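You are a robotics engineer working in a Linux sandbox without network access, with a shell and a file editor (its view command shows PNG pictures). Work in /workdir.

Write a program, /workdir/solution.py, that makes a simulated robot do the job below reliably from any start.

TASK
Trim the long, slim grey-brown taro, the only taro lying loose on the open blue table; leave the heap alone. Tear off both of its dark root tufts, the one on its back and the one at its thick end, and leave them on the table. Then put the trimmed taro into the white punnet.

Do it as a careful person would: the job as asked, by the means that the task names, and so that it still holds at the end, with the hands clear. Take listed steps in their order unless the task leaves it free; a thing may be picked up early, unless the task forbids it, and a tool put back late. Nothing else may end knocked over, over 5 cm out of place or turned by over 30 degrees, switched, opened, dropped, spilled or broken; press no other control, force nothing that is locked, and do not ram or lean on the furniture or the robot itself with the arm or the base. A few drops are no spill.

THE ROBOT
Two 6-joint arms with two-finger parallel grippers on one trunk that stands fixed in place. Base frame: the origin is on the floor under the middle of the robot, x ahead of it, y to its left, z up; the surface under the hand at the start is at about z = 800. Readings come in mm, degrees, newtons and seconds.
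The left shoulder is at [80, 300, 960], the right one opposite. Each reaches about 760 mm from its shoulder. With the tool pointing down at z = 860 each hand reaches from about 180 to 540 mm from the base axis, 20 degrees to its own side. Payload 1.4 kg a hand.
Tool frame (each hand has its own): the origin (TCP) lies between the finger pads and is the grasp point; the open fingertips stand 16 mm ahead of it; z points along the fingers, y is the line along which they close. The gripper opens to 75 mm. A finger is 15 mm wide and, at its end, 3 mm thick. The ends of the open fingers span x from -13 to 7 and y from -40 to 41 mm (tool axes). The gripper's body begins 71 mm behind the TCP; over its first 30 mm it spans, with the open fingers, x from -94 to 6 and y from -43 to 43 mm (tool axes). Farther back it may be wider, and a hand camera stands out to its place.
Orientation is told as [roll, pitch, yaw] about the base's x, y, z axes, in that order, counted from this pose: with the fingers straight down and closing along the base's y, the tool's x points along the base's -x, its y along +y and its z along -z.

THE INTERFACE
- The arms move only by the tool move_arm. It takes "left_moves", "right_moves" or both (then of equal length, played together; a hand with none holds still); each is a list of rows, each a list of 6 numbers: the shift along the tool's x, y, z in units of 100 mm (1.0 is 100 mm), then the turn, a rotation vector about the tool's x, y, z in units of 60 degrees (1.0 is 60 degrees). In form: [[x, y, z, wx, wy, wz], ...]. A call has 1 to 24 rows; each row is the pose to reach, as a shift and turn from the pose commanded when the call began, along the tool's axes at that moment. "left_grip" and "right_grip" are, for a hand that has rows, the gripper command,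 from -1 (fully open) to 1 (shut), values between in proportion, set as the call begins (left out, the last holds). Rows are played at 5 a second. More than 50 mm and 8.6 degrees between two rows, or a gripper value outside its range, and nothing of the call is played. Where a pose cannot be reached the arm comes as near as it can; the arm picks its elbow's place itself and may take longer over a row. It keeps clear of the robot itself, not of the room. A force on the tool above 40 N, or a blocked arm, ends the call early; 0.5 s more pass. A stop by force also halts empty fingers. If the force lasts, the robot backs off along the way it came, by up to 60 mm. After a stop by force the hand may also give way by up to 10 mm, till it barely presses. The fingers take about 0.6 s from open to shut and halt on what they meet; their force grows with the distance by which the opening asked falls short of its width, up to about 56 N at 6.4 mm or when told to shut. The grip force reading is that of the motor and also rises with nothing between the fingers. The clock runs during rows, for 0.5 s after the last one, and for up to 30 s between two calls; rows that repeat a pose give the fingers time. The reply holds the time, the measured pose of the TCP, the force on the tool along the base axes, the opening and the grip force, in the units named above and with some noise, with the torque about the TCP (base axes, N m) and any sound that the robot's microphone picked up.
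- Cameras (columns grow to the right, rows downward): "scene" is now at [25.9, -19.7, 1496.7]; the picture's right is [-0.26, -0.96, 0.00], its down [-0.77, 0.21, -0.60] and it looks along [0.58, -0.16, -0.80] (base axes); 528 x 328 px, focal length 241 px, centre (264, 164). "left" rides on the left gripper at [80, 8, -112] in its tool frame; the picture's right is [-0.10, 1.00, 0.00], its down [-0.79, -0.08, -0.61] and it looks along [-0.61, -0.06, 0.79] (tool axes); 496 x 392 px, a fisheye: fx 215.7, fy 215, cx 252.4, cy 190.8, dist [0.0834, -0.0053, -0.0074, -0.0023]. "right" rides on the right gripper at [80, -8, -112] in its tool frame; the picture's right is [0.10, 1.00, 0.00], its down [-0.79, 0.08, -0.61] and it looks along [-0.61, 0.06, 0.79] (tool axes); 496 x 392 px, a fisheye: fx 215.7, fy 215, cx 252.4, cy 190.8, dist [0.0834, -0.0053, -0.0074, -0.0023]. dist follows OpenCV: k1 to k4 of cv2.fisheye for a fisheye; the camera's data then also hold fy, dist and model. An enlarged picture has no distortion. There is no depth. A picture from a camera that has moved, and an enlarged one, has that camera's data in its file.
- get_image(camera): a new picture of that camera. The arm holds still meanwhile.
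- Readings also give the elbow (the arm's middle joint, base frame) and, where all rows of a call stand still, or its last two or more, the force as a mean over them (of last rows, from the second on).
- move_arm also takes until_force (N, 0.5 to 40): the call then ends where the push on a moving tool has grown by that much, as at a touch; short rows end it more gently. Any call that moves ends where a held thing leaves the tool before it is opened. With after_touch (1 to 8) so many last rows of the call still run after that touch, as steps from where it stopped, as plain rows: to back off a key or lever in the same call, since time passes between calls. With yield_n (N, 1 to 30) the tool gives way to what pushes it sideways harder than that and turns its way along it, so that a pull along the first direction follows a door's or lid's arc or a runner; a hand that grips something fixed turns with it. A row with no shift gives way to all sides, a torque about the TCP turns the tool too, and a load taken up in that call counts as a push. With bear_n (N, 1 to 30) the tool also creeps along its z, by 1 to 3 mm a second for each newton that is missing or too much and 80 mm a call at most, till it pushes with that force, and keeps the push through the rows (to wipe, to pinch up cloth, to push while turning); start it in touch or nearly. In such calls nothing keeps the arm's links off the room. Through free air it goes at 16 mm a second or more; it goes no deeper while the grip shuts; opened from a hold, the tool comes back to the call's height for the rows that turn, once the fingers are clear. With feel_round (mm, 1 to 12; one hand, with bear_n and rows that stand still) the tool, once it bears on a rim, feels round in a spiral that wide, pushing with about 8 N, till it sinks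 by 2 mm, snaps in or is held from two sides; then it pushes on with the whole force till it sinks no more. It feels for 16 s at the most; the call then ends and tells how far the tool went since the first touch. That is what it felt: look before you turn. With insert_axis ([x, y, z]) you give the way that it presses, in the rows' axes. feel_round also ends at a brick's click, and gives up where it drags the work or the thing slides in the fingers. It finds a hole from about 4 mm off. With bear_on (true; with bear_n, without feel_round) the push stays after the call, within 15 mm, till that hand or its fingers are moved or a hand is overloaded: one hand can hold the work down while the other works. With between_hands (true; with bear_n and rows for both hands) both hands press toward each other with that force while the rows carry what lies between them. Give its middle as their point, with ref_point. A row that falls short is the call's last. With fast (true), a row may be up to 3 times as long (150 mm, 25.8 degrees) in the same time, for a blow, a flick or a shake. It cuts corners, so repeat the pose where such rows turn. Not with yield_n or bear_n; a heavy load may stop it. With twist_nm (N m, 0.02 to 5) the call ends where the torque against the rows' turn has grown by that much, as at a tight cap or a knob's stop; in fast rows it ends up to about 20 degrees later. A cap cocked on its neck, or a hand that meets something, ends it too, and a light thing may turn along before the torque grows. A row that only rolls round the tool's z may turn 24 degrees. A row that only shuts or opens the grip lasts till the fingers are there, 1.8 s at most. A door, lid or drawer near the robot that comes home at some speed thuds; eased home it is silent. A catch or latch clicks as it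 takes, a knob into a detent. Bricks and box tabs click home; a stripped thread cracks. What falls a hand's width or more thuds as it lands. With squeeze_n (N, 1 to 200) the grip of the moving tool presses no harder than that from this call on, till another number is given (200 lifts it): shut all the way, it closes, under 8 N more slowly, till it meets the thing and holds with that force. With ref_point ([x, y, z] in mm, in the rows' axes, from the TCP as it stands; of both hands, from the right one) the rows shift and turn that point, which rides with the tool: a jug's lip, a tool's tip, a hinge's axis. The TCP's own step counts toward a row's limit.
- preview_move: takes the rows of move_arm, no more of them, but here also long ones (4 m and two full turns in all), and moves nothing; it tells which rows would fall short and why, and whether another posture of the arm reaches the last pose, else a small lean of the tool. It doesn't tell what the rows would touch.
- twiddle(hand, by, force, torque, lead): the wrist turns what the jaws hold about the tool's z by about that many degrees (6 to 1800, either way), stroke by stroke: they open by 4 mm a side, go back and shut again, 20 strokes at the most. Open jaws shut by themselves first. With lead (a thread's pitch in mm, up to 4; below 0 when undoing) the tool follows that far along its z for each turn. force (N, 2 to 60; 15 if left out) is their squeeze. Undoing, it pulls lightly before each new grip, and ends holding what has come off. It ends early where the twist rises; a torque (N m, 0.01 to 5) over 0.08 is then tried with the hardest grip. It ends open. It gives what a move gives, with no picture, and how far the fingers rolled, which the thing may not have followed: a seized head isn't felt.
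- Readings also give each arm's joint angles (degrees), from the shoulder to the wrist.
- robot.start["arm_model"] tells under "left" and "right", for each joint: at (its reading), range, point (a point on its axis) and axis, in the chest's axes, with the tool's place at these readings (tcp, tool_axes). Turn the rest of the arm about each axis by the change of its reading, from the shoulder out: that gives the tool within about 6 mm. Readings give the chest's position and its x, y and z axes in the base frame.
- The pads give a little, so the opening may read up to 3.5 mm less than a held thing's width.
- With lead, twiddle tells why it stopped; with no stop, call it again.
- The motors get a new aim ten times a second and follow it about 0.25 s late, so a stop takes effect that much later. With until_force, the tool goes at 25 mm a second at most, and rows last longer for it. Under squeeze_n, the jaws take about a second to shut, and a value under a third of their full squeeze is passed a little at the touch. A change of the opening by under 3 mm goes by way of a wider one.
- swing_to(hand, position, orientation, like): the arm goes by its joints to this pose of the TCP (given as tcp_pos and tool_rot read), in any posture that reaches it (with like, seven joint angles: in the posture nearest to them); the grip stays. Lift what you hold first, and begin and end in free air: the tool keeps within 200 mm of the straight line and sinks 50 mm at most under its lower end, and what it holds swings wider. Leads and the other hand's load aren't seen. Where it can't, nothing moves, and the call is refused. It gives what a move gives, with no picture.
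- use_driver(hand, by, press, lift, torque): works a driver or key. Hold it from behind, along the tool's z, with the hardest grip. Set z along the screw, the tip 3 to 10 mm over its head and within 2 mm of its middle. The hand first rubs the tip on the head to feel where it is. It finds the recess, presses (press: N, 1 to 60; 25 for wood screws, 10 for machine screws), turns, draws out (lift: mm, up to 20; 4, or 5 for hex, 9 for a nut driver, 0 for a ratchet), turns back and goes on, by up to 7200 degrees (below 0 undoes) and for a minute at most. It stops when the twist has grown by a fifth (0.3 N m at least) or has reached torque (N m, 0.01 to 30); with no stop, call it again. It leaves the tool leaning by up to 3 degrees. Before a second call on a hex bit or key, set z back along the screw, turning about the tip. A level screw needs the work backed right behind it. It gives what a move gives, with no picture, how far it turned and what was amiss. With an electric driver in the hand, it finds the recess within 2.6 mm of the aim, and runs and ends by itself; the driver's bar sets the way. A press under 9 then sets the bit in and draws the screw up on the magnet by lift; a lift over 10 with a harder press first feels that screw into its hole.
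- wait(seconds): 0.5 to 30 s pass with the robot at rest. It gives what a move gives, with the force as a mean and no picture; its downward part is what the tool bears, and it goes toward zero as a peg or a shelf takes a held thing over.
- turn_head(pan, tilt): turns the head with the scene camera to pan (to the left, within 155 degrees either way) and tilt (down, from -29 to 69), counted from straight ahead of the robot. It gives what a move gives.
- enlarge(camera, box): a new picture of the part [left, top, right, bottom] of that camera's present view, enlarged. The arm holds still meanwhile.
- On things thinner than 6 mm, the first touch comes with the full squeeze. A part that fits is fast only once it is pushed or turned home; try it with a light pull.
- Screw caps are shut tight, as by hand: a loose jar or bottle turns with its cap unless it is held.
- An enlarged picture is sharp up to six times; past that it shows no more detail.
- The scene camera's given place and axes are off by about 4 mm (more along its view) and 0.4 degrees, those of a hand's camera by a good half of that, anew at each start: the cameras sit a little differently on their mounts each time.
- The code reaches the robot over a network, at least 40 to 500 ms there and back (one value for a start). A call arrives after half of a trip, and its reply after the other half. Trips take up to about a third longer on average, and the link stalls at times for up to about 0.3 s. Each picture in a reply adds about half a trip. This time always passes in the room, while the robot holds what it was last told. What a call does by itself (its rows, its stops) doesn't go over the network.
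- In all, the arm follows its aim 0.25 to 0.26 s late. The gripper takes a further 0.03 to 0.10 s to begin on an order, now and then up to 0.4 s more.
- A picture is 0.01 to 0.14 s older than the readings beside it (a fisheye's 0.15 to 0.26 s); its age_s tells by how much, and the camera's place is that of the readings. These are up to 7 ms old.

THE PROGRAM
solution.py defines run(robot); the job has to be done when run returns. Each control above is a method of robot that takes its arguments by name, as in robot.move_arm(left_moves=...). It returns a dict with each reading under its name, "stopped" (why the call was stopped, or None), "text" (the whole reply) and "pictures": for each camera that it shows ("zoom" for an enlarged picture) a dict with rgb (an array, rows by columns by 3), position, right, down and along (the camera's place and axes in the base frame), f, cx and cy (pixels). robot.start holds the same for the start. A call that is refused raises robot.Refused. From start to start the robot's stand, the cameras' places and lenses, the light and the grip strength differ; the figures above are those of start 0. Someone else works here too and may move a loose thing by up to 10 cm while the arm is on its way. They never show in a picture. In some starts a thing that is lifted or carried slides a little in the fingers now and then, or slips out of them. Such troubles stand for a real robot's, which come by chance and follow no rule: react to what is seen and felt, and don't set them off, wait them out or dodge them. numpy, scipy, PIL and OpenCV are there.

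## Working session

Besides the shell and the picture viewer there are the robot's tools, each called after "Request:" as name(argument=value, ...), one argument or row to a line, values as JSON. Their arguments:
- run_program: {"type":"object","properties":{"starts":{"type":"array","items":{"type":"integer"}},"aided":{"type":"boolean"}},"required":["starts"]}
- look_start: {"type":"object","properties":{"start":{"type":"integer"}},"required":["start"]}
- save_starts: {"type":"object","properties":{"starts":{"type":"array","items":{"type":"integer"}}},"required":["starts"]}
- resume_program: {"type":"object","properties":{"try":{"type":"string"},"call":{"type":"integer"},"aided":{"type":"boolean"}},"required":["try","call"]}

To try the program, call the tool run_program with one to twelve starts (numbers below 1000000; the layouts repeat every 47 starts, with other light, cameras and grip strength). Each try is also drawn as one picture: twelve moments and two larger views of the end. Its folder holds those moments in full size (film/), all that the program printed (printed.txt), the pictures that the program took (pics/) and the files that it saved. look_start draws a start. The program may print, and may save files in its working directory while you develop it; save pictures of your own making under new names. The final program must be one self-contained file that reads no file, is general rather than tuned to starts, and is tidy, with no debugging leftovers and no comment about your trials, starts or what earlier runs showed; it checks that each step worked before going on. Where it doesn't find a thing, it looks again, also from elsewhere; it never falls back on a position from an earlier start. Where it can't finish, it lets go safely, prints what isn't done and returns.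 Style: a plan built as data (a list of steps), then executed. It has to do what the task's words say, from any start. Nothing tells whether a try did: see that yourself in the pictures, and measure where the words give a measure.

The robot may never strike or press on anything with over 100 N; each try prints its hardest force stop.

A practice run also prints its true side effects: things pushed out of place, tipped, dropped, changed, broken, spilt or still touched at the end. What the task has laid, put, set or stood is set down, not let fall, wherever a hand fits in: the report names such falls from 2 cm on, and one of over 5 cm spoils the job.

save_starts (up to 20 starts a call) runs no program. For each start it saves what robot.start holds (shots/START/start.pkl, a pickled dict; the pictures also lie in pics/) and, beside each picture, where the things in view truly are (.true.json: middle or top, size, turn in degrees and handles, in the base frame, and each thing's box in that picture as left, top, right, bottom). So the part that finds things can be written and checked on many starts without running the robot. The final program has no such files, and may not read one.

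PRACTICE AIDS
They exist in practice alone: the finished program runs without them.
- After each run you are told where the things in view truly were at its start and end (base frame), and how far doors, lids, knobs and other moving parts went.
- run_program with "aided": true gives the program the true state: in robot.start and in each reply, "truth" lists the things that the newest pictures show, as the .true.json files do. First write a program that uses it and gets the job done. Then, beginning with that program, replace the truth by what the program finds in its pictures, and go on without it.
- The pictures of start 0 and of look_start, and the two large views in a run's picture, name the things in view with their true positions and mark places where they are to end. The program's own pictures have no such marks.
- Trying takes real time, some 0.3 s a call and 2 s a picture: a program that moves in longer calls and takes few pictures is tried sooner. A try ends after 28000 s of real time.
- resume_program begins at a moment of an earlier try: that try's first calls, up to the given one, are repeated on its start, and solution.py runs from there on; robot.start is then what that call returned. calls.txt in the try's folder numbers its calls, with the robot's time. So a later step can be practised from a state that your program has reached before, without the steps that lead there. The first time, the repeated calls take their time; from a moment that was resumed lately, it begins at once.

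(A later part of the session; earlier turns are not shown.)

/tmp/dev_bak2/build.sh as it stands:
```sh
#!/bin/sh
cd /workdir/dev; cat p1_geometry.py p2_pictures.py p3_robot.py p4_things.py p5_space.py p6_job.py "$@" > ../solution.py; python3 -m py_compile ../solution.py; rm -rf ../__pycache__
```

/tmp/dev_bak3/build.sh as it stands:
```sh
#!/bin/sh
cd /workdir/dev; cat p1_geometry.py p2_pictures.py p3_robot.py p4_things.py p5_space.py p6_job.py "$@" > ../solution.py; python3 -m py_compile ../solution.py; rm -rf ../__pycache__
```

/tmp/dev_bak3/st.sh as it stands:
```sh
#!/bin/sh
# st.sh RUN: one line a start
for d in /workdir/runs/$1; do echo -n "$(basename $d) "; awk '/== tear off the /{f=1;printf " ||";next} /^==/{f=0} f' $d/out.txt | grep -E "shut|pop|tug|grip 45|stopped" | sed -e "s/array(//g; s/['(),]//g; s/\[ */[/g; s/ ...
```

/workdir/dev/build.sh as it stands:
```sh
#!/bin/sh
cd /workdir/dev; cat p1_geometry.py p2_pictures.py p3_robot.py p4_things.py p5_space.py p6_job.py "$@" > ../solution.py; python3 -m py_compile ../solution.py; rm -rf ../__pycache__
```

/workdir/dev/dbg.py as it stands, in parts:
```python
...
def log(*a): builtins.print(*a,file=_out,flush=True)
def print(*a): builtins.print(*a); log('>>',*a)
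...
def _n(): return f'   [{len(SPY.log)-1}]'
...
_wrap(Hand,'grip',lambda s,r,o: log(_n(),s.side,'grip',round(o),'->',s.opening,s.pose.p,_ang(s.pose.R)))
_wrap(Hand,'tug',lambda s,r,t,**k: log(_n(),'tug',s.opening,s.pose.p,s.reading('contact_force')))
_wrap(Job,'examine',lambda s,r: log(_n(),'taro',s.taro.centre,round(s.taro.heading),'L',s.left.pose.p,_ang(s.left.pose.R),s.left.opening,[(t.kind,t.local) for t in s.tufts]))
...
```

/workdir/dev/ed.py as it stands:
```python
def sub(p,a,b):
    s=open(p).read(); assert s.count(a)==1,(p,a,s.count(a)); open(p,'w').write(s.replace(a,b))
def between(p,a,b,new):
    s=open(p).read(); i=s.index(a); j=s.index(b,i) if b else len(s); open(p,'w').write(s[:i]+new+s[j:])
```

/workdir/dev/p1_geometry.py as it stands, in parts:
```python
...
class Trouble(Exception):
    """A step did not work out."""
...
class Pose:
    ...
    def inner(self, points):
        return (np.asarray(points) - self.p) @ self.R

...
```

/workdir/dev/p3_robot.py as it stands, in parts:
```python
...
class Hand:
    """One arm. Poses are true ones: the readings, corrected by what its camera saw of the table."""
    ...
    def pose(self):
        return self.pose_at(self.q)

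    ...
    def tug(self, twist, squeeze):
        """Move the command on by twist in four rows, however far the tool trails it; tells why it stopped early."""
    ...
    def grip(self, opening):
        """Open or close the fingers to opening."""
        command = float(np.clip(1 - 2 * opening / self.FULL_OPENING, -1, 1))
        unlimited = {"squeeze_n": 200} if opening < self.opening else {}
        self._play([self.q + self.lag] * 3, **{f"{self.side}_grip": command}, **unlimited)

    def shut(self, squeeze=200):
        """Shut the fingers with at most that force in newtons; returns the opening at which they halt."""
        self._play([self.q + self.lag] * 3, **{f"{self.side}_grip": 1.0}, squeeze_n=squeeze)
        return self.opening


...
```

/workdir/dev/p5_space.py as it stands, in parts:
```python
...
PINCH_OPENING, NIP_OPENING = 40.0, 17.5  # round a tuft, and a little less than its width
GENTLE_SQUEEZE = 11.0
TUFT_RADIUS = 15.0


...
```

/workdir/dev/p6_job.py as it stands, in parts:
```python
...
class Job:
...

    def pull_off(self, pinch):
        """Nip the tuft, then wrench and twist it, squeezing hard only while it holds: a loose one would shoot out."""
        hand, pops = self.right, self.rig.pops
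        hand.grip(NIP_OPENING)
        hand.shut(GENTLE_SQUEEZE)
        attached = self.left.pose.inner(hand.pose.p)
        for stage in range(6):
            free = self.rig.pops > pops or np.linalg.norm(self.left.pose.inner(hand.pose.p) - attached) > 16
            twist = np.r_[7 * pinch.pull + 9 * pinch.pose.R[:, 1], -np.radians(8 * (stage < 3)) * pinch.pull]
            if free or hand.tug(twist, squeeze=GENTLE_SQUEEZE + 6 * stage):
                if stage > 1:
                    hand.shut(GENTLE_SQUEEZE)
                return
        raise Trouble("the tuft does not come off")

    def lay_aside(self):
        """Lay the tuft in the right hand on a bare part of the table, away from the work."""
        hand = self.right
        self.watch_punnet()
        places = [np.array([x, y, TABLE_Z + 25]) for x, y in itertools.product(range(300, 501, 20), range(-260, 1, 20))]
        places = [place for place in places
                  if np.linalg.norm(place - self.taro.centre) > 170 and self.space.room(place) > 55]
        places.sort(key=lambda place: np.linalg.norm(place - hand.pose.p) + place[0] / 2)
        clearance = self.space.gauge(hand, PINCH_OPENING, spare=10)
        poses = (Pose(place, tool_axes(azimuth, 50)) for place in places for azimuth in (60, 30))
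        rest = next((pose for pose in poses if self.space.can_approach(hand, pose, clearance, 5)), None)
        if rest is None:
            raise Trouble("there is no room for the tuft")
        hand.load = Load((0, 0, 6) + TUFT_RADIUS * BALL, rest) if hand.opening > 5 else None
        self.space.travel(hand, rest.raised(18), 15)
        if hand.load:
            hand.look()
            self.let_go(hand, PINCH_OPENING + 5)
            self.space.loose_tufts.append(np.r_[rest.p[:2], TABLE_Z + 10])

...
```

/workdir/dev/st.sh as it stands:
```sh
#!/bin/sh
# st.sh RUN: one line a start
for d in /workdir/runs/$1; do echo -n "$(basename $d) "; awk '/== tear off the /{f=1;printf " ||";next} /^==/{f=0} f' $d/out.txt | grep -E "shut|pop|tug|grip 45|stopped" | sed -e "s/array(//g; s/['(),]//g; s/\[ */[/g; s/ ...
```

```bash
cd /workdir/dev; ./st.sh '052_*' | cut -c1-200; for s in $(ls ../runs | grep 052_); do grep -A6 "tear off the back" ../runs/$s/out.txt | grep -q tug && echo $s $(grep -m1 "grip 18" ../runs/$s/out.txt); done
cat > t6.py <<'EOF'
import numpy as np
W=17.5
def run(robot):
    def show(tag,r):
        T=[(*np.round(t['centre']).astype(int).tolist(),int(t['yaw']),t['tilt']) for t in r.get('truth') or [] if 'top root' in t['name'] or 'stray' in t['name']]
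        print(tag,r['right_tcp_pos'],r['right_tool_rot'],r['right_gripper_width'],r['right_gripper_force'],r.get('heard') or '',r.get('stopped') or '',*T)
        return bool(r.get('heard'))
    show('start',robot.start)
    z=[0]*6
    show('grip',robot.move_arm(right_moves=[z]*3,right_grip=1-2*W/75,squeeze_n=200))
    if show('shut',robot.move_arm(right_moves=[z]*3,right_grip=1,squeeze_n=11)): return
    for ang in (15,15,-45,-15):
        if show('roll',robot.move_arm(right_moves=[[0,0,0,0,0,ang/60*k/4] for k in range(1,5)],squeeze_n=20)): break
EOF
cp t6.py ../solution.py
```

```text
052_start212  G22.0 pop t21.3@849 laid pop G21.3 laid [12.8 45.3 stops 0
052_start213  pop G20.1 laid pop G21.4 laid [ 9.8 45.  stops 0
052_start214  pop G20.8 laid pop G21.2 laid [16.7 39.8 stops 0
052_start215  pop G20.5 laid pop G21.4 laid [14. 45. stops 0
052_start216  pop G21.1 laid pop G21.3 laid [11.5 40.1 stops 0
052_start217  pop G21.1 laid pop G21.4 laid [ 8.2 44.6 stops 0
052_start218  G21.1 t20.8@848 t20.2@849 t20.4@852 t20.2@855 pop t20.2@879 G20.6 laid pop G19.5 STOP STOP [10.6 44.9 stops 2
>> Could not tear off the end tuft: the right hand was stopped: stopped in row 5 (right hand): the held thing left the tool; the commanded pose is now the measured one.
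052_start219  G22.0 t21.3@850 t21.0@851 t20.3@854 pop t19.9@866 G20.3 laid pop G20.3 laid [17.2 44.9 stops 0
052_start220  pop G20.7 laid pop G21.5 laid [14.9 45.1 stops 0
052_start221  pop G21.3 laid pop G21.6 laid [11. 32.8 stops 0
052_start222  pop G21.4 laid pop G21.4 laid [ 7.7 44.9 stops 0
052_start223  pop G21.2 laid pop G19.3 laid [16.9 44.9 stops 0
>> Could not put the taro into the punnet: the right hand does not follow.
>> Could not survey the table: the right hand does not follow.
>> Could not survey the table: the right hand does not follow.
052_start212 [51] right grip 18 -> 21.7 [438.3 64.5 848.5] [70.5 27.1]
052_start218 [53] right grip 18 -> 20.8 [395.2 65. 846.1] [71.6 26.9]
052_start219 [48] right grip 18 -> 21.7 [418.4 103. 849.5] [70.6 27.1]
```

Request:
resume_program(
  try="054_start305",
  call=51,
  aided=true,
)

```text
start 305: the program ran to its end; ended at 58 s after 6 calls; force stops 0; side effects: long taro is still touched; long taro/cap is still touched; picture: runs/055_start305/film.png
truly, at the start (base frame, mm): slim grey stray taro middle [507.0, 76.0, 817.0], turned -90.0 degrees; punnet middle [635.0, -130.0, 827.0], turned -90.0 degrees; right work glove middle [470.0, -446.0, 804.0], turned -94.0 degrees; mud cake middle [573.0, 463.0, 804.0], turned -80.0 degrees; top root tuft middle [508.0, 74.0, 845.0], turned -90.0 degrees; side root tuft middle [519.0, 41.0, 823.0], turned -90.0 degrees; left work glove middle [654.0, -445.0, 804.0], turned -87.0 degrees; mud cake middle [467.0, 594.0, 805.0], turned -105.0 degrees; scrubbing brush middle [797.0, 291.0, 842.0], turned -15.0 degrees
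truly, at the end (base frame, mm): slim grey stray taro middle [460.0, 33.0, 817.0], turned -103.0 degrees; punnet middle [635.0, -130.0, 827.0], turned -90.0 degrees; top root tuft middle [461.0, 32.0, 845.0], turned -89.0 degrees; side root tuft middle [463.0, -3.0, 823.0], turned -103.0 degrees; scrubbing brush middle [797.0, 291.0, 842.0], turned -15.0 degrees
start [455.4, 30.4, 851.9] [-10.6, -64.0, 82.5] 39.9 0.1   (459, 35, 817, -103, 17) (459, 34, 845, -103, 17)
grip [456.8, 29.3, 851.7] [-11.0, -63.9, 82.6] 20.5 29.1   (458, 35, 817, -103, 17) (458, 33, 845, -89, 22)
shut [456.6, 29.6, 851.8] [-11.0, -63.9, 82.8] 20.5 13.3   (457, 34, 817, -103, 18) (458, 33, 845, -89, 22)
roll [456.1, 28.7, 853.1] [14.8, -63.5, 53.4] 20.9 18.8   (455, 34, 818, -103, 18) (457, 33, 845, -89, 22)
roll [457.2, 28.9, 854.9] [39.4, -56.4, 25.0] 19.8 16.8   (455, 34, 817, -103, 18) (456, 33, 845, -89, 22)
roll [456.3, 37.9, 864.8] [-40.4, -59.5, 116.9] 1.1 1.3  stopped in row 4 (right hand): the held thing left the tool; the commanded pose is now the measured one (460, 33, 817, -103, 17) (460, 32, 845, -89, 17)
roll [459.0, 39.3, 865.4] [-54.5, -48.6, 134.0] 0.0 45.5   (460, 33, 817, -103, 17) (461, 32, 845, -89, 17)
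```

Request:
resume_program(
  try="054_start302",
  call=51,
  aided=true,
)

```text
start 302: the program ran to its end; ended at 73 s after 5 calls; force stops 0; side effects: long taro is still touched; long taro/cap is still touched; picture: runs/056_start302/film.png
truly, at the start (base frame, mm): slim grey stray taro middle [507.0, 176.0, 817.0], turned -90.0 degrees; punnet middle [635.0, -30.0, 827.0], turned -90.0 degrees; right work glove middle [470.0, -346.0, 804.0], turned -94.0 degrees; top root tuft middle [508.0, 174.0, 845.0], turned -90.0 degrees; side root tuft middle [519.0, 141.0, 823.0], turned -90.0 degrees; left work glove middle [654.0, -345.0, 804.0], turned -87.0 degrees; mud cake middle [573.0, 563.0, 804.0], turned -80.0 degrees; scrubbing brush middle [797.0, 391.0, 842.0], turned -15.0 degrees; mud cake middle [467.0, 694.0, 805.0], turned -105.0 degrees; hand brush middle [820.0, -310.0, 839.0], turned -86.0 degrees
truly, at the end (base frame, mm): slim grey stray taro middle [426.0, 108.0, 817.0], turned -102.0 degrees; punnet middle [635.0, -30.0, 827.0], turned -90.0 degrees; top root tuft middle [424.0, 104.0, 845.0], turned -73.0 degrees; side root tuft middle [430.0, 71.0, 823.0], turned -102.0 degrees; right work glove middle [470.0, -346.0, 804.0], turned -94.0 degrees
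start [422.7, 104.7, 848.9] [-2.8, -62.8, 72.9] 40.0 0.0   (422, 108, 817, -102, 17) (422, 107, 845, -102, 17)
grip [422.7, 105.2, 848.9] [-2.9, -62.9, 72.9] 21.4 47.1   (422, 108, 817, -101, 17) (423, 106, 845, -101, 17)
shut [422.8, 105.2, 848.9] [-3.0, -62.9, 72.9] 22.1 12.2   (422, 108, 817, -101, 17) (423, 106, 845, -100, 17)
roll [423.9, 104.7, 850.6] [22.1, -61.3, 43.8] 21.4 16.7   (420, 108, 817, -101, 17) (421, 106, 845, -101, 18)
roll [424.7, 105.0, 852.2] [42.1, -53.5, 20.3] 19.8 17.2   (419, 108, 817, -101, 18) (421, 107, 845, -101, 18)
roll [424.3, 107.2, 848.1] [-30.0, -59.2, 103.3] 20.2 19.1 pop  (426, 108, 817, -102, 17) (424, 104, 845, -73, 22)
```

```bash
cd /workdir/dev; cat > t6.py <<'EOF'
import numpy as np
from scipy.spatial.transform import Rotation as Ro
W=17.5
def run(robot):
    def show(tag,r):
        T=[(*np.round(t['centre']).astype(int).tolist(),int(t['yaw']),t['tilt']) for t in r.get('truth') or [] if 'top root' in t['name'] or 'stray' in t['name']]
        print(tag,r['right_tcp_pos'],r['right_gripper_width'],r['right_gripper_force'],r.get('heard') or '',r.get('stopped') or '',*T,'reach' in r['text'] or '')
        return bool(r.get('heard'))
    z=[0]*6
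    show('grip',robot.move_arm(right_moves=[z]*3,right_grip=1-2*W/75,squeeze_n=200))
    if show('shut',robot.move_arm(right_moves=[z]*3,right_grip=1,squeeze_n=11)): return
    up=np.array([-0.89,0,-0.45])
    up=(Ro.from_euler('xyz',robot.start['right_tool_rot'],degrees=True).as_matrix()@np.diag([-1,1,-1.]))[2]
    for ang in (8,8,8,8):
        if show('yaw',robot.move_arm(right_moves=[[0,0,0,*(up*ang/60*k/4).tolist()] for k in range(1,5)],squeeze_n=14,ref_point=[0,0,7])): break
EOF
cp t6.py ../solution.py
```

```text
(no output)
```

Request:
resume_program(
  try="054_start305",
  call=51,
  aided=true,
)

```text
start 305: the program ran to its end; ended at 53 s after 3 calls; force stops 0; side effects: long taro is still touched; long taro/cap is still touched; picture: runs/057_start305/film.png
truly, at the start (base frame, mm): slim grey stray taro middle [507.0, 76.0, 817.0], turned -90.0 degrees; punnet middle [635.0, -130.0, 827.0], turned -90.0 degrees; right work glove middle [470.0, -446.0, 804.0], turned -94.0 degrees; mud cake middle [573.0, 463.0, 804.0], turned -80.0 degrees; top root tuft middle [508.0, 74.0, 845.0], turned -90.0 degrees; side root tuft middle [519.0, 41.0, 823.0], turned -90.0 degrees; left work glove middle [654.0, -445.0, 804.0], turned -87.0 degrees; mud cake middle [467.0, 594.0, 805.0], turned -105.0 degrees; scrubbing brush middle [797.0, 291.0, 842.0], turned -15.0 degrees
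truly, at the end (base frame, mm): slim grey stray taro middle [457.0, 34.0, 817.0], turned -103.0 degrees; punnet middle [635.0, -130.0, 827.0], turned -90.0 degrees; top root tuft middle [454.0, 36.0, 849.0], turned -81.0 degrees; side root tuft middle [460.0, -2.0, 823.0], turned -103.0 degrees; scrubbing brush middle [797.0, 291.0, 842.0], turned -15.0 degrees
grip [456.8, 29.3, 851.7] 20.5 29.1   (458, 35, 817, -103, 17) (458, 33, 845, -89, 22) 
shut [456.6, 29.6, 851.8] 20.5 13.3   (457, 34, 817, -103, 18) (458, 33, 845, -89, 22) 
yaw [454.4, 30.3, 855.5] 20.5 14.1 pop  (457, 34, 817, -103, 18) (454, 36, 849, -81, 21)
```

Request:
resume_program(
  try="054_start302",
  call=51,
  aided=true,
)

```text
start 302: the program ran to its end; ended at 69 s after 3 calls; force stops 0; side effects: long taro is still touched; long taro/cap is still touched; picture: runs/058_start302/film.png
truly, at the start (base frame, mm): slim grey stray taro middle [507.0, 176.0, 817.0], turned -90.0 degrees; punnet middle [635.0, -30.0, 827.0], turned -90.0 degrees; right work glove middle [470.0, -346.0, 804.0], turned -94.0 degrees; top root tuft middle [508.0, 174.0, 845.0], turned -90.0 degrees; side root tuft middle [519.0, 141.0, 823.0], turned -90.0 degrees; left work glove middle [654.0, -345.0, 804.0], turned -87.0 degrees; mud cake middle [573.0, 563.0, 804.0], turned -80.0 degrees; scrubbing brush middle [797.0, 391.0, 842.0], turned -15.0 degrees; mud cake middle [467.0, 694.0, 805.0], turned -105.0 degrees; hand brush middle [820.0, -310.0, 839.0], turned -86.0 degrees
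truly, at the end (base frame, mm): slim grey stray taro middle [422.0, 108.0, 817.0], turned -101.0 degrees; punnet middle [635.0, -30.0, 827.0], turned -90.0 degrees; top root tuft middle [418.0, 106.0, 845.0], turned -82.0 degrees; side root tuft middle [426.0, 72.0, 822.0], turned -101.0 degrees; right work glove middle [470.0, -346.0, 804.0], turned -94.0 degrees
grip [422.7, 105.2, 848.9] 21.4 47.1   (422, 108, 817, -101, 17) (423, 106, 845, -101, 17) 
shut [422.8, 105.2, 848.9] 22.1 12.2   (422, 108, 817, -101, 17) (423, 106, 845, -100, 17) 
yaw [420.3, 105.1, 848.1] 20.8 14.2 pop  (422, 108, 817, -101, 17) (418, 106, 845, -82, 19)
```

Request:
resume_program(
  try="052_start218",
  call=52,
  aided=true,
)

```text
start 218: the program ran to its end; ended at 78 s after 3 calls; force stops 0; side effects: long taro is still touched; long taro/cap is still touched; picture: runs/059_start218/film.png
truly, at the start (base frame, mm): slim grey stray taro middle [457.0, 76.0, 817.0], turned -90.0 degrees; punnet middle [585.0, -130.0, 827.0], turned -90.0 degrees; right work glove middle [420.0, -446.0, 804.0], turned -94.0 degrees; mud cake middle [523.0, 463.0, 804.0], turned -80.0 degrees; top root tuft middle [458.0, 74.0, 845.0], turned -90.0 degrees; left work glove middle [604.0, -445.0, 804.0], turned -87.0 degrees; side root tuft middle [469.0, 41.0, 823.0], turned -90.0 degrees; mud cake middle [417.0, 594.0, 805.0], turned -105.0 degrees; scrubbing brush middle [747.0, 291.0, 842.0], turned -15.0 degrees; hand brush middle [770.0, -410.0, 839.0], turned -86.0 degrees; muddy taro middle [804.0, 480.0, 818.0], turned -50.0 degrees
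truly, at the end (base frame, mm): slim grey stray taro middle [396.0, 70.0, 817.0], turned -102.0 degrees; punnet middle [585.0, -130.0, 827.0], turned -90.0 degrees; top root tuft middle [394.0, 70.0, 851.0], turned -86.0 degrees; side root tuft middle [399.0, 33.0, 823.0], turned -102.0 degrees; scrubbing brush middle [747.0, 291.0, 842.0], turned -15.0 degrees; mud cake middle [523.0, 463.0, 804.0], turned -80.0 degrees
grip [395.5, 63.8, 849.3] 20.8 32.7   (396, 70, 817, -102, 17) (397, 68, 845, -94, 19) 
shut [395.8, 63.3, 849.3] 21.1 13.1   (396, 70, 817, -102, 17) (397, 68, 845, -94, 19) 
yaw [394.9, 64.2, 854.4] 21.1 13.2 pop  (396, 70, 817, -102, 17) (394, 70, 851, -86, 18)
```

```bash
cd /workdir/dev && python3 - <<'EOF'
from ed import *
between('p6_job.py','    def pull_off(self, pinch):','    def lay_aside(self):','''    def pull_off(self, pinch):
        """Nip the tuft and twist it out, squeezing hard only while it holds fast: a loose one would shoot out."""
        hand, pops = self.right, self.rig.pops
        hand.grip(NIP_OPENING)
        hand.shut(GENTLE_SQUEEZE)
        attached = self.left.pose.inner(hand.pose.p)

        def holds_fast():
            parted = np.linalg.norm(self.left.pose.inner(hand.pose.p) - attached) > 16
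            return self.rig.pops == pops and hand.opening > 5 and not parted

        if not holds_fast():
            return
        for pull, angle, squeeze in WRENCHES:
            stopped = hand.tug(np.r_[pull * pinch.pull, np.radians(angle) * pinch.pull], squeeze)
            if stopped or not holds_fast():
                hand.shut(GENTLE_SQUEEZE)
                return
        raise Trouble("the tuft does not come off")

''')
sub('p5_space.py','''GENTLE_SQUEEZE = 11.0
''','''GENTLE_SQUEEZE = 11.0
WRENCHES = ((1, 8, 14), (2, 8, 17), (3, 8, 20), (8, 6, 26), (12, 0, 32), (12, 0, 38))  # pull, turn, squeeze
''')
sub('dbg.py',"lambda s,r,t,**k: log(_n(),'tug'","lambda s,r,*t,**k: log(_n(),'tug'")
EOF
cat > x_nonip.py <<'EOF'

_grip=Hand.grip
Hand.grip=lambda s,o: None if o==NIP_OPENING else _grip(s,o)
EOF
./build.sh dbg.py x_nonip.py
```

```text
(no output)
```

Request:
run_program(
  starts=[212,218,219,302,305,213],
  aided=true,
)

```text
start 212: the program ran to its end; ended at 157 s after 141 calls; force stops 0; side effects: none; picture: runs/060_start212/film.png
truly, at the start (base frame, mm): slim grey stray taro middle [507.0, 126.0, 817.0], turned -90.0 degrees; punnet middle [635.0, -80.0, 827.0], turned -90.0 degrees; right work glove middle [470.0, -396.0, 804.0], turned -94.0 degrees; top root tuft middle [508.0, 124.0, 845.0], turned -90.0 degrees; side root tuft middle [519.0, 91.0, 823.0], turned -90.0 degrees; left work glove middle [654.0, -395.0, 804.0], turned -87.0 degrees; mud cake middle [573.0, 513.0, 804.0], turned -80.0 degrees; mud cake middle [467.0, 644.0, 805.0], turned -105.0 degrees; scrubbing brush middle [797.0, 341.0, 842.0], turned -15.0 degrees; hand brush middle [820.0, -360.0, 839.0], turned -86.0 degrees
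truly, at the end (base frame, mm): slim grey stray taro middle [649.0, -78.0, 821.0], turned -164.0 degrees; punnet middle [635.0, -80.0, 827.0], turned -90.0 degrees; right work glove middle [470.0, -396.0, 804.0], turned -94.0 degrees; top root tuft middle [397.0, -100.0, 807.0], turned -106.0 degrees; side root tuft middle [499.0, -80.0, 806.0], turned 103.0 degrees; left work glove middle [654.0, -395.0, 804.0], turned -87.0 degrees; mud cake middle [573.0, 513.0, 804.0], turned -80.0 degrees; mud cake middle [467.0, 644.0, 805.0], turned -105.0 degrees; scrubbing brush middle [797.0, 341.0, 842.0], turned -15.0 degrees; hand brush middle [820.0, -360.0, 839.0], turned -86.0 degrees
truly, parts that move: kitchen scale tare button slides from 0 (shut) to 2 (open) mm: -0 at the start, -0 to -0 on the way, -0 at the end
The trimmed taro is in the punnet.

start 218: the program ran to its end; ended at 213 s after 133 calls; force stops 0; side effects: none; picture: runs/060_start218/film.png
truly, at the start (base frame, mm): slim grey stray taro middle [457.0, 76.0, 817.0], turned -90.0 degrees; punnet middle [585.0, -130.0, 827.0], turned -90.0 degrees; right work glove middle [420.0, -446.0, 804.0], turned -94.0 degrees; mud cake middle [523.0, 463.0, 804.0], turned -80.0 degrees; top root tuft middle [458.0, 74.0, 845.0], turned -90.0 degrees; left work glove middle [604.0, -445.0, 804.0], turned -87.0 degrees; side root tuft middle [469.0, 41.0, 823.0], turned -90.0 degrees; mud cake middle [417.0, 594.0, 805.0], turned -105.0 degrees; scrubbing brush middle [747.0, 291.0, 842.0], turned -15.0 degrees; hand brush middle [770.0, -410.0, 839.0], turned -86.0 degrees; muddy taro middle [804.0, 480.0, 818.0], turned -50.0 degrees
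truly, at the end (base frame, mm): slim grey stray taro middle [598.0, -129.0, 821.0], turned -170.0 degrees; punnet middle [585.0, -130.0, 827.0], turned -90.0 degrees; right work glove middle [420.0, -446.0, 804.0], turned -94.0 degrees; top root tuft middle [351.0, -109.0, 807.0], turned -102.0 degrees; mud cake middle [523.0, 463.0, 804.0], turned -80.0 degrees; side root tuft middle [460.0, -84.0, 806.0], turned 125.0 degrees; left work glove middle [604.0, -445.0, 804.0], turned -87.0 degrees; mud cake middle [417.0, 594.0, 805.0], turned -105.0 degrees; scrubbing brush middle [747.0, 291.0, 842.0], turned -15.0 degrees; hand brush middle [770.0, -410.0, 839.0], turned -86.0 degrees; muddy taro middle [804.0, 480.0, 818.0], turned -50.0 degrees
truly, parts that move: kitchen scale tare button slides from 0 (shut) to 2 (open) mm: -0 at the start, -0 to -0 on the way, -0 at the end
The trimmed taro is in the punnet.

start 219: the program ran to its end; ended at 198 s after 138 calls; force stops 0; side effects: none; picture: runs/060_start219/film.png
truly, at the start (base frame, mm): slim grey stray taro middle [507.0, 176.0, 817.0], turned -90.0 degrees; punnet middle [635.0, -30.0, 827.0], turned -90.0 degrees; right work glove middle [470.0, -346.0, 804.0], turned -94.0 degrees; top root tuft middle [508.0, 174.0, 845.0], turned -90.0 degrees; side root tuft middle [519.0, 141.0, 823.0], turned -90.0 degrees; left work glove middle [654.0, -345.0, 804.0], turned -87.0 degrees; mud cake middle [573.0, 563.0, 804.0], turned -80.0 degrees; scrubbing brush middle [797.0, 391.0, 842.0], turned -15.0 degrees; mud cake middle [467.0, 694.0, 805.0], turned -105.0 degrees; hand brush middle [820.0, -310.0, 839.0], turned -86.0 degrees
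truly, at the end (base frame, mm): slim grey stray taro middle [652.0, -22.0, 821.0], turned -163.0 degrees; punnet middle [635.0, -30.0, 827.0], turned -90.0 degrees; right work glove middle [470.0, -346.0, 804.0], turned -94.0 degrees; top root tuft middle [401.0, -67.0, 807.0], turned -97.0 degrees; left work glove middle [654.0, -345.0, 804.0], turned -87.0 degrees; side root tuft middle [432.0, 24.0, 809.0], turned 23.0 degrees; mud cake middle [573.0, 563.0, 804.0], turned -80.0 degrees; mud cake middle [467.0, 694.0, 805.0], turned -105.0 degrees; scrubbing brush middle [797.0, 391.0, 842.0], turned -15.0 degrees; hand brush middle [820.0, -310.0, 839.0], turned -86.0 degrees
truly, parts that move: kitchen scale tare button slides from 0 (shut) to 2 (open) mm: -0 at the start, -0 to -0 on the way, -0 at the end
The trimmed taro is in the punnet.

start 302: the program ran to its end; ended at 198 s after 139 calls; force stops 0; side effects: none; picture: runs/060_start302/film.png
truly, at the start (base frame, mm): slim grey stray taro middle [507.0, 176.0, 817.0], turned -90.0 degrees; punnet middle [635.0, -30.0, 827.0], turned -90.0 degrees; right work glove middle [470.0, -346.0, 804.0], turned -94.0 degrees; top root tuft middle [508.0, 174.0, 845.0], turned -90.0 degrees; side root tuft middle [519.0, 141.0, 823.0], turned -90.0 degrees; left work glove middle [654.0, -345.0, 804.0], turned -87.0 degrees; mud cake middle [573.0, 563.0, 804.0], turned -80.0 degrees; scrubbing brush middle [797.0, 391.0, 842.0], turned -15.0 degrees; mud cake middle [467.0, 694.0, 805.0], turned -105.0 degrees; hand brush middle [820.0, -310.0, 839.0], turned -86.0 degrees
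truly, at the end (base frame, mm): slim grey stray taro middle [649.0, -27.0, 821.0], turned -164.0 degrees; punnet middle [635.0, -30.0, 827.0], turned -90.0 degrees; right work glove middle [470.0, -346.0, 804.0], turned -94.0 degrees; top root tuft middle [403.0, -90.0, 807.0], turned -106.0 degrees; left work glove middle [654.0, -345.0, 804.0], turned -87.0 degrees; side root tuft middle [464.0, 1.0, 807.0], turned -147.0 degrees; mud cake middle [573.0, 563.0, 804.0], turned -80.0 degrees; scrubbing brush middle [797.0, 391.0, 842.0], turned -15.0 degrees; mud cake middle [467.0, 694.0, 805.0], turned -105.0 degrees; hand brush middle [820.0, -310.0, 839.0], turned -86.0 degrees
truly, parts that move: kitchen scale tare button slides from 0 (shut) to 2 (open) mm: -0 at the start, -0 to -0 on the way, -0 at the end
The trimmed taro is in the punnet.

start 305: the program ran to its end; ended at 150 s after 131 calls; force stops 0; side effects: none; picture: runs/060_start305/film.png
truly, at the start (base frame, mm): slim grey stray taro middle [507.0, 76.0, 817.0], turned -90.0 degrees; punnet middle [635.0, -130.0, 827.0], turned -90.0 degrees; right work glove middle [470.0, -446.0, 804.0], turned -94.0 degrees; mud cake middle [573.0, 463.0, 804.0], turned -80.0 degrees; top root tuft middle [508.0, 74.0, 845.0], turned -90.0 degrees; side root tuft middle [519.0, 41.0, 823.0], turned -90.0 degrees; left work glove middle [654.0, -445.0, 804.0], turned -87.0 degrees; mud cake middle [467.0, 594.0, 805.0], turned -105.0 degrees; scrubbing brush middle [797.0, 291.0, 842.0], turned -15.0 degrees
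truly, at the end (base frame, mm): slim grey stray taro middle [647.0, -128.0, 821.0], turned -172.0 degrees; punnet middle [635.0, -130.0, 827.0], turned -90.0 degrees; top root tuft middle [417.0, -141.0, 807.0], turned -105.0 degrees; right work glove middle [470.0, -446.0, 804.0], turned -94.0 degrees; side root tuft middle [520.0, -117.0, 806.0], turned 111.0 degrees; mud cake middle [573.0, 463.0, 804.0], turned -80.0 degrees; left work glove middle [654.0, -445.0, 804.0], turned -87.0 degrees; mud cake middle [467.0, 594.0, 805.0], turned -105.0 degrees; scrubbing brush middle [797.0, 291.0, 842.0], turned -15.0 degrees; hand brush middle [820.0, -410.0, 839.0], turned -86.0 degrees
truly, parts that move: kitchen scale tare button slides from 0 (shut) to 2 (open) mm: -0 at the start, -0 to -0 on the way, -0 at the end
The trimmed taro is in the punnet.

start 213: the program ran to its end; ended at 143 s after 118 calls; force stops 0; side effects: none; picture: runs/060_start213/film.png
truly, at the start (base frame, mm): slim grey stray taro middle [457.0, 76.0, 817.0], turned -90.0 degrees; punnet middle [585.0, -130.0, 827.0], turned -90.0 degrees; right work glove middle [420.0, -446.0, 804.0], turned -94.0 degrees; mud cake middle [523.0, 463.0, 804.0], turned -80.0 degrees; top root tuft middle [458.0, 74.0, 845.0], turned -90.0 degrees; left work glove middle [604.0, -445.0, 804.0], turned -87.0 degrees; side root tuft middle [469.0, 41.0, 823.0], turned -90.0 degrees; mud cake middle [417.0, 594.0, 805.0], turned -105.0 degrees; scrubbing brush middle [747.0, 291.0, 842.0], turned -15.0 degrees; hand brush middle [770.0, -410.0, 839.0], turned -86.0 degrees
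truly, at the end (base frame, mm): slim grey stray taro middle [599.0, -129.0, 821.0], turned -170.0 degrees; punnet middle [585.0, -130.0, 827.0], turned -90.0 degrees; right work glove middle [420.0, -446.0, 804.0], turned -94.0 degrees; top root tuft middle [355.0, -105.0, 807.0], turned -104.0 degrees; mud cake middle [523.0, 463.0, 804.0], turned -80.0 degrees; side root tuft middle [448.0, -55.0, 807.0], turned -177.0 degrees; left work glove middle [604.0, -445.0, 804.0], turned -87.0 degrees; mud cake middle [417.0, 594.0, 805.0], turned -105.0 degrees; scrubbing brush middle [747.0, 291.0, 842.0], turned -15.0 degrees; hand brush middle [770.0, -410.0, 839.0], turned -86.0 degrees; muddy taro middle [804.0, 480.0, 818.0], turned -50.0 degrees
truly, parts that move: kitchen scale tare button slides from 0 (shut) to 2 (open) mm: -0 at the start, -0 to -0 on the way, -0 at the end
The trimmed taro is in the punnet.
```

```bash
cd /workdir/dev; ./st.sh '060_*' | cut -c1-220
```

```text
060_start212  pop G20.9 laid pop G20.9 laid [12.8 45.2 stops 0
060_start213  pop G21.1 laid pop G0.9 [ 9.8 45.4 stops 0
060_start218  pop G20.7 laid G21.4 pop t21.4@820 G21.4 laid [10.6 45.1 stops 0
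060_start219  pop G20.6 pop laid pop G0.0 [17.2 44.9 stops 0
060_start302  pop G20.8 laid pop G0.0 [17.5 39.8 stops 0
060_start305  pop G20.9 laid G21.3 pop t21.3@816 G21.3 laid [ 8.5 45.2 stops 0
```

```bash
cd /workdir/dev; ./build.sh dbg.py
```

```text
(no output)
```

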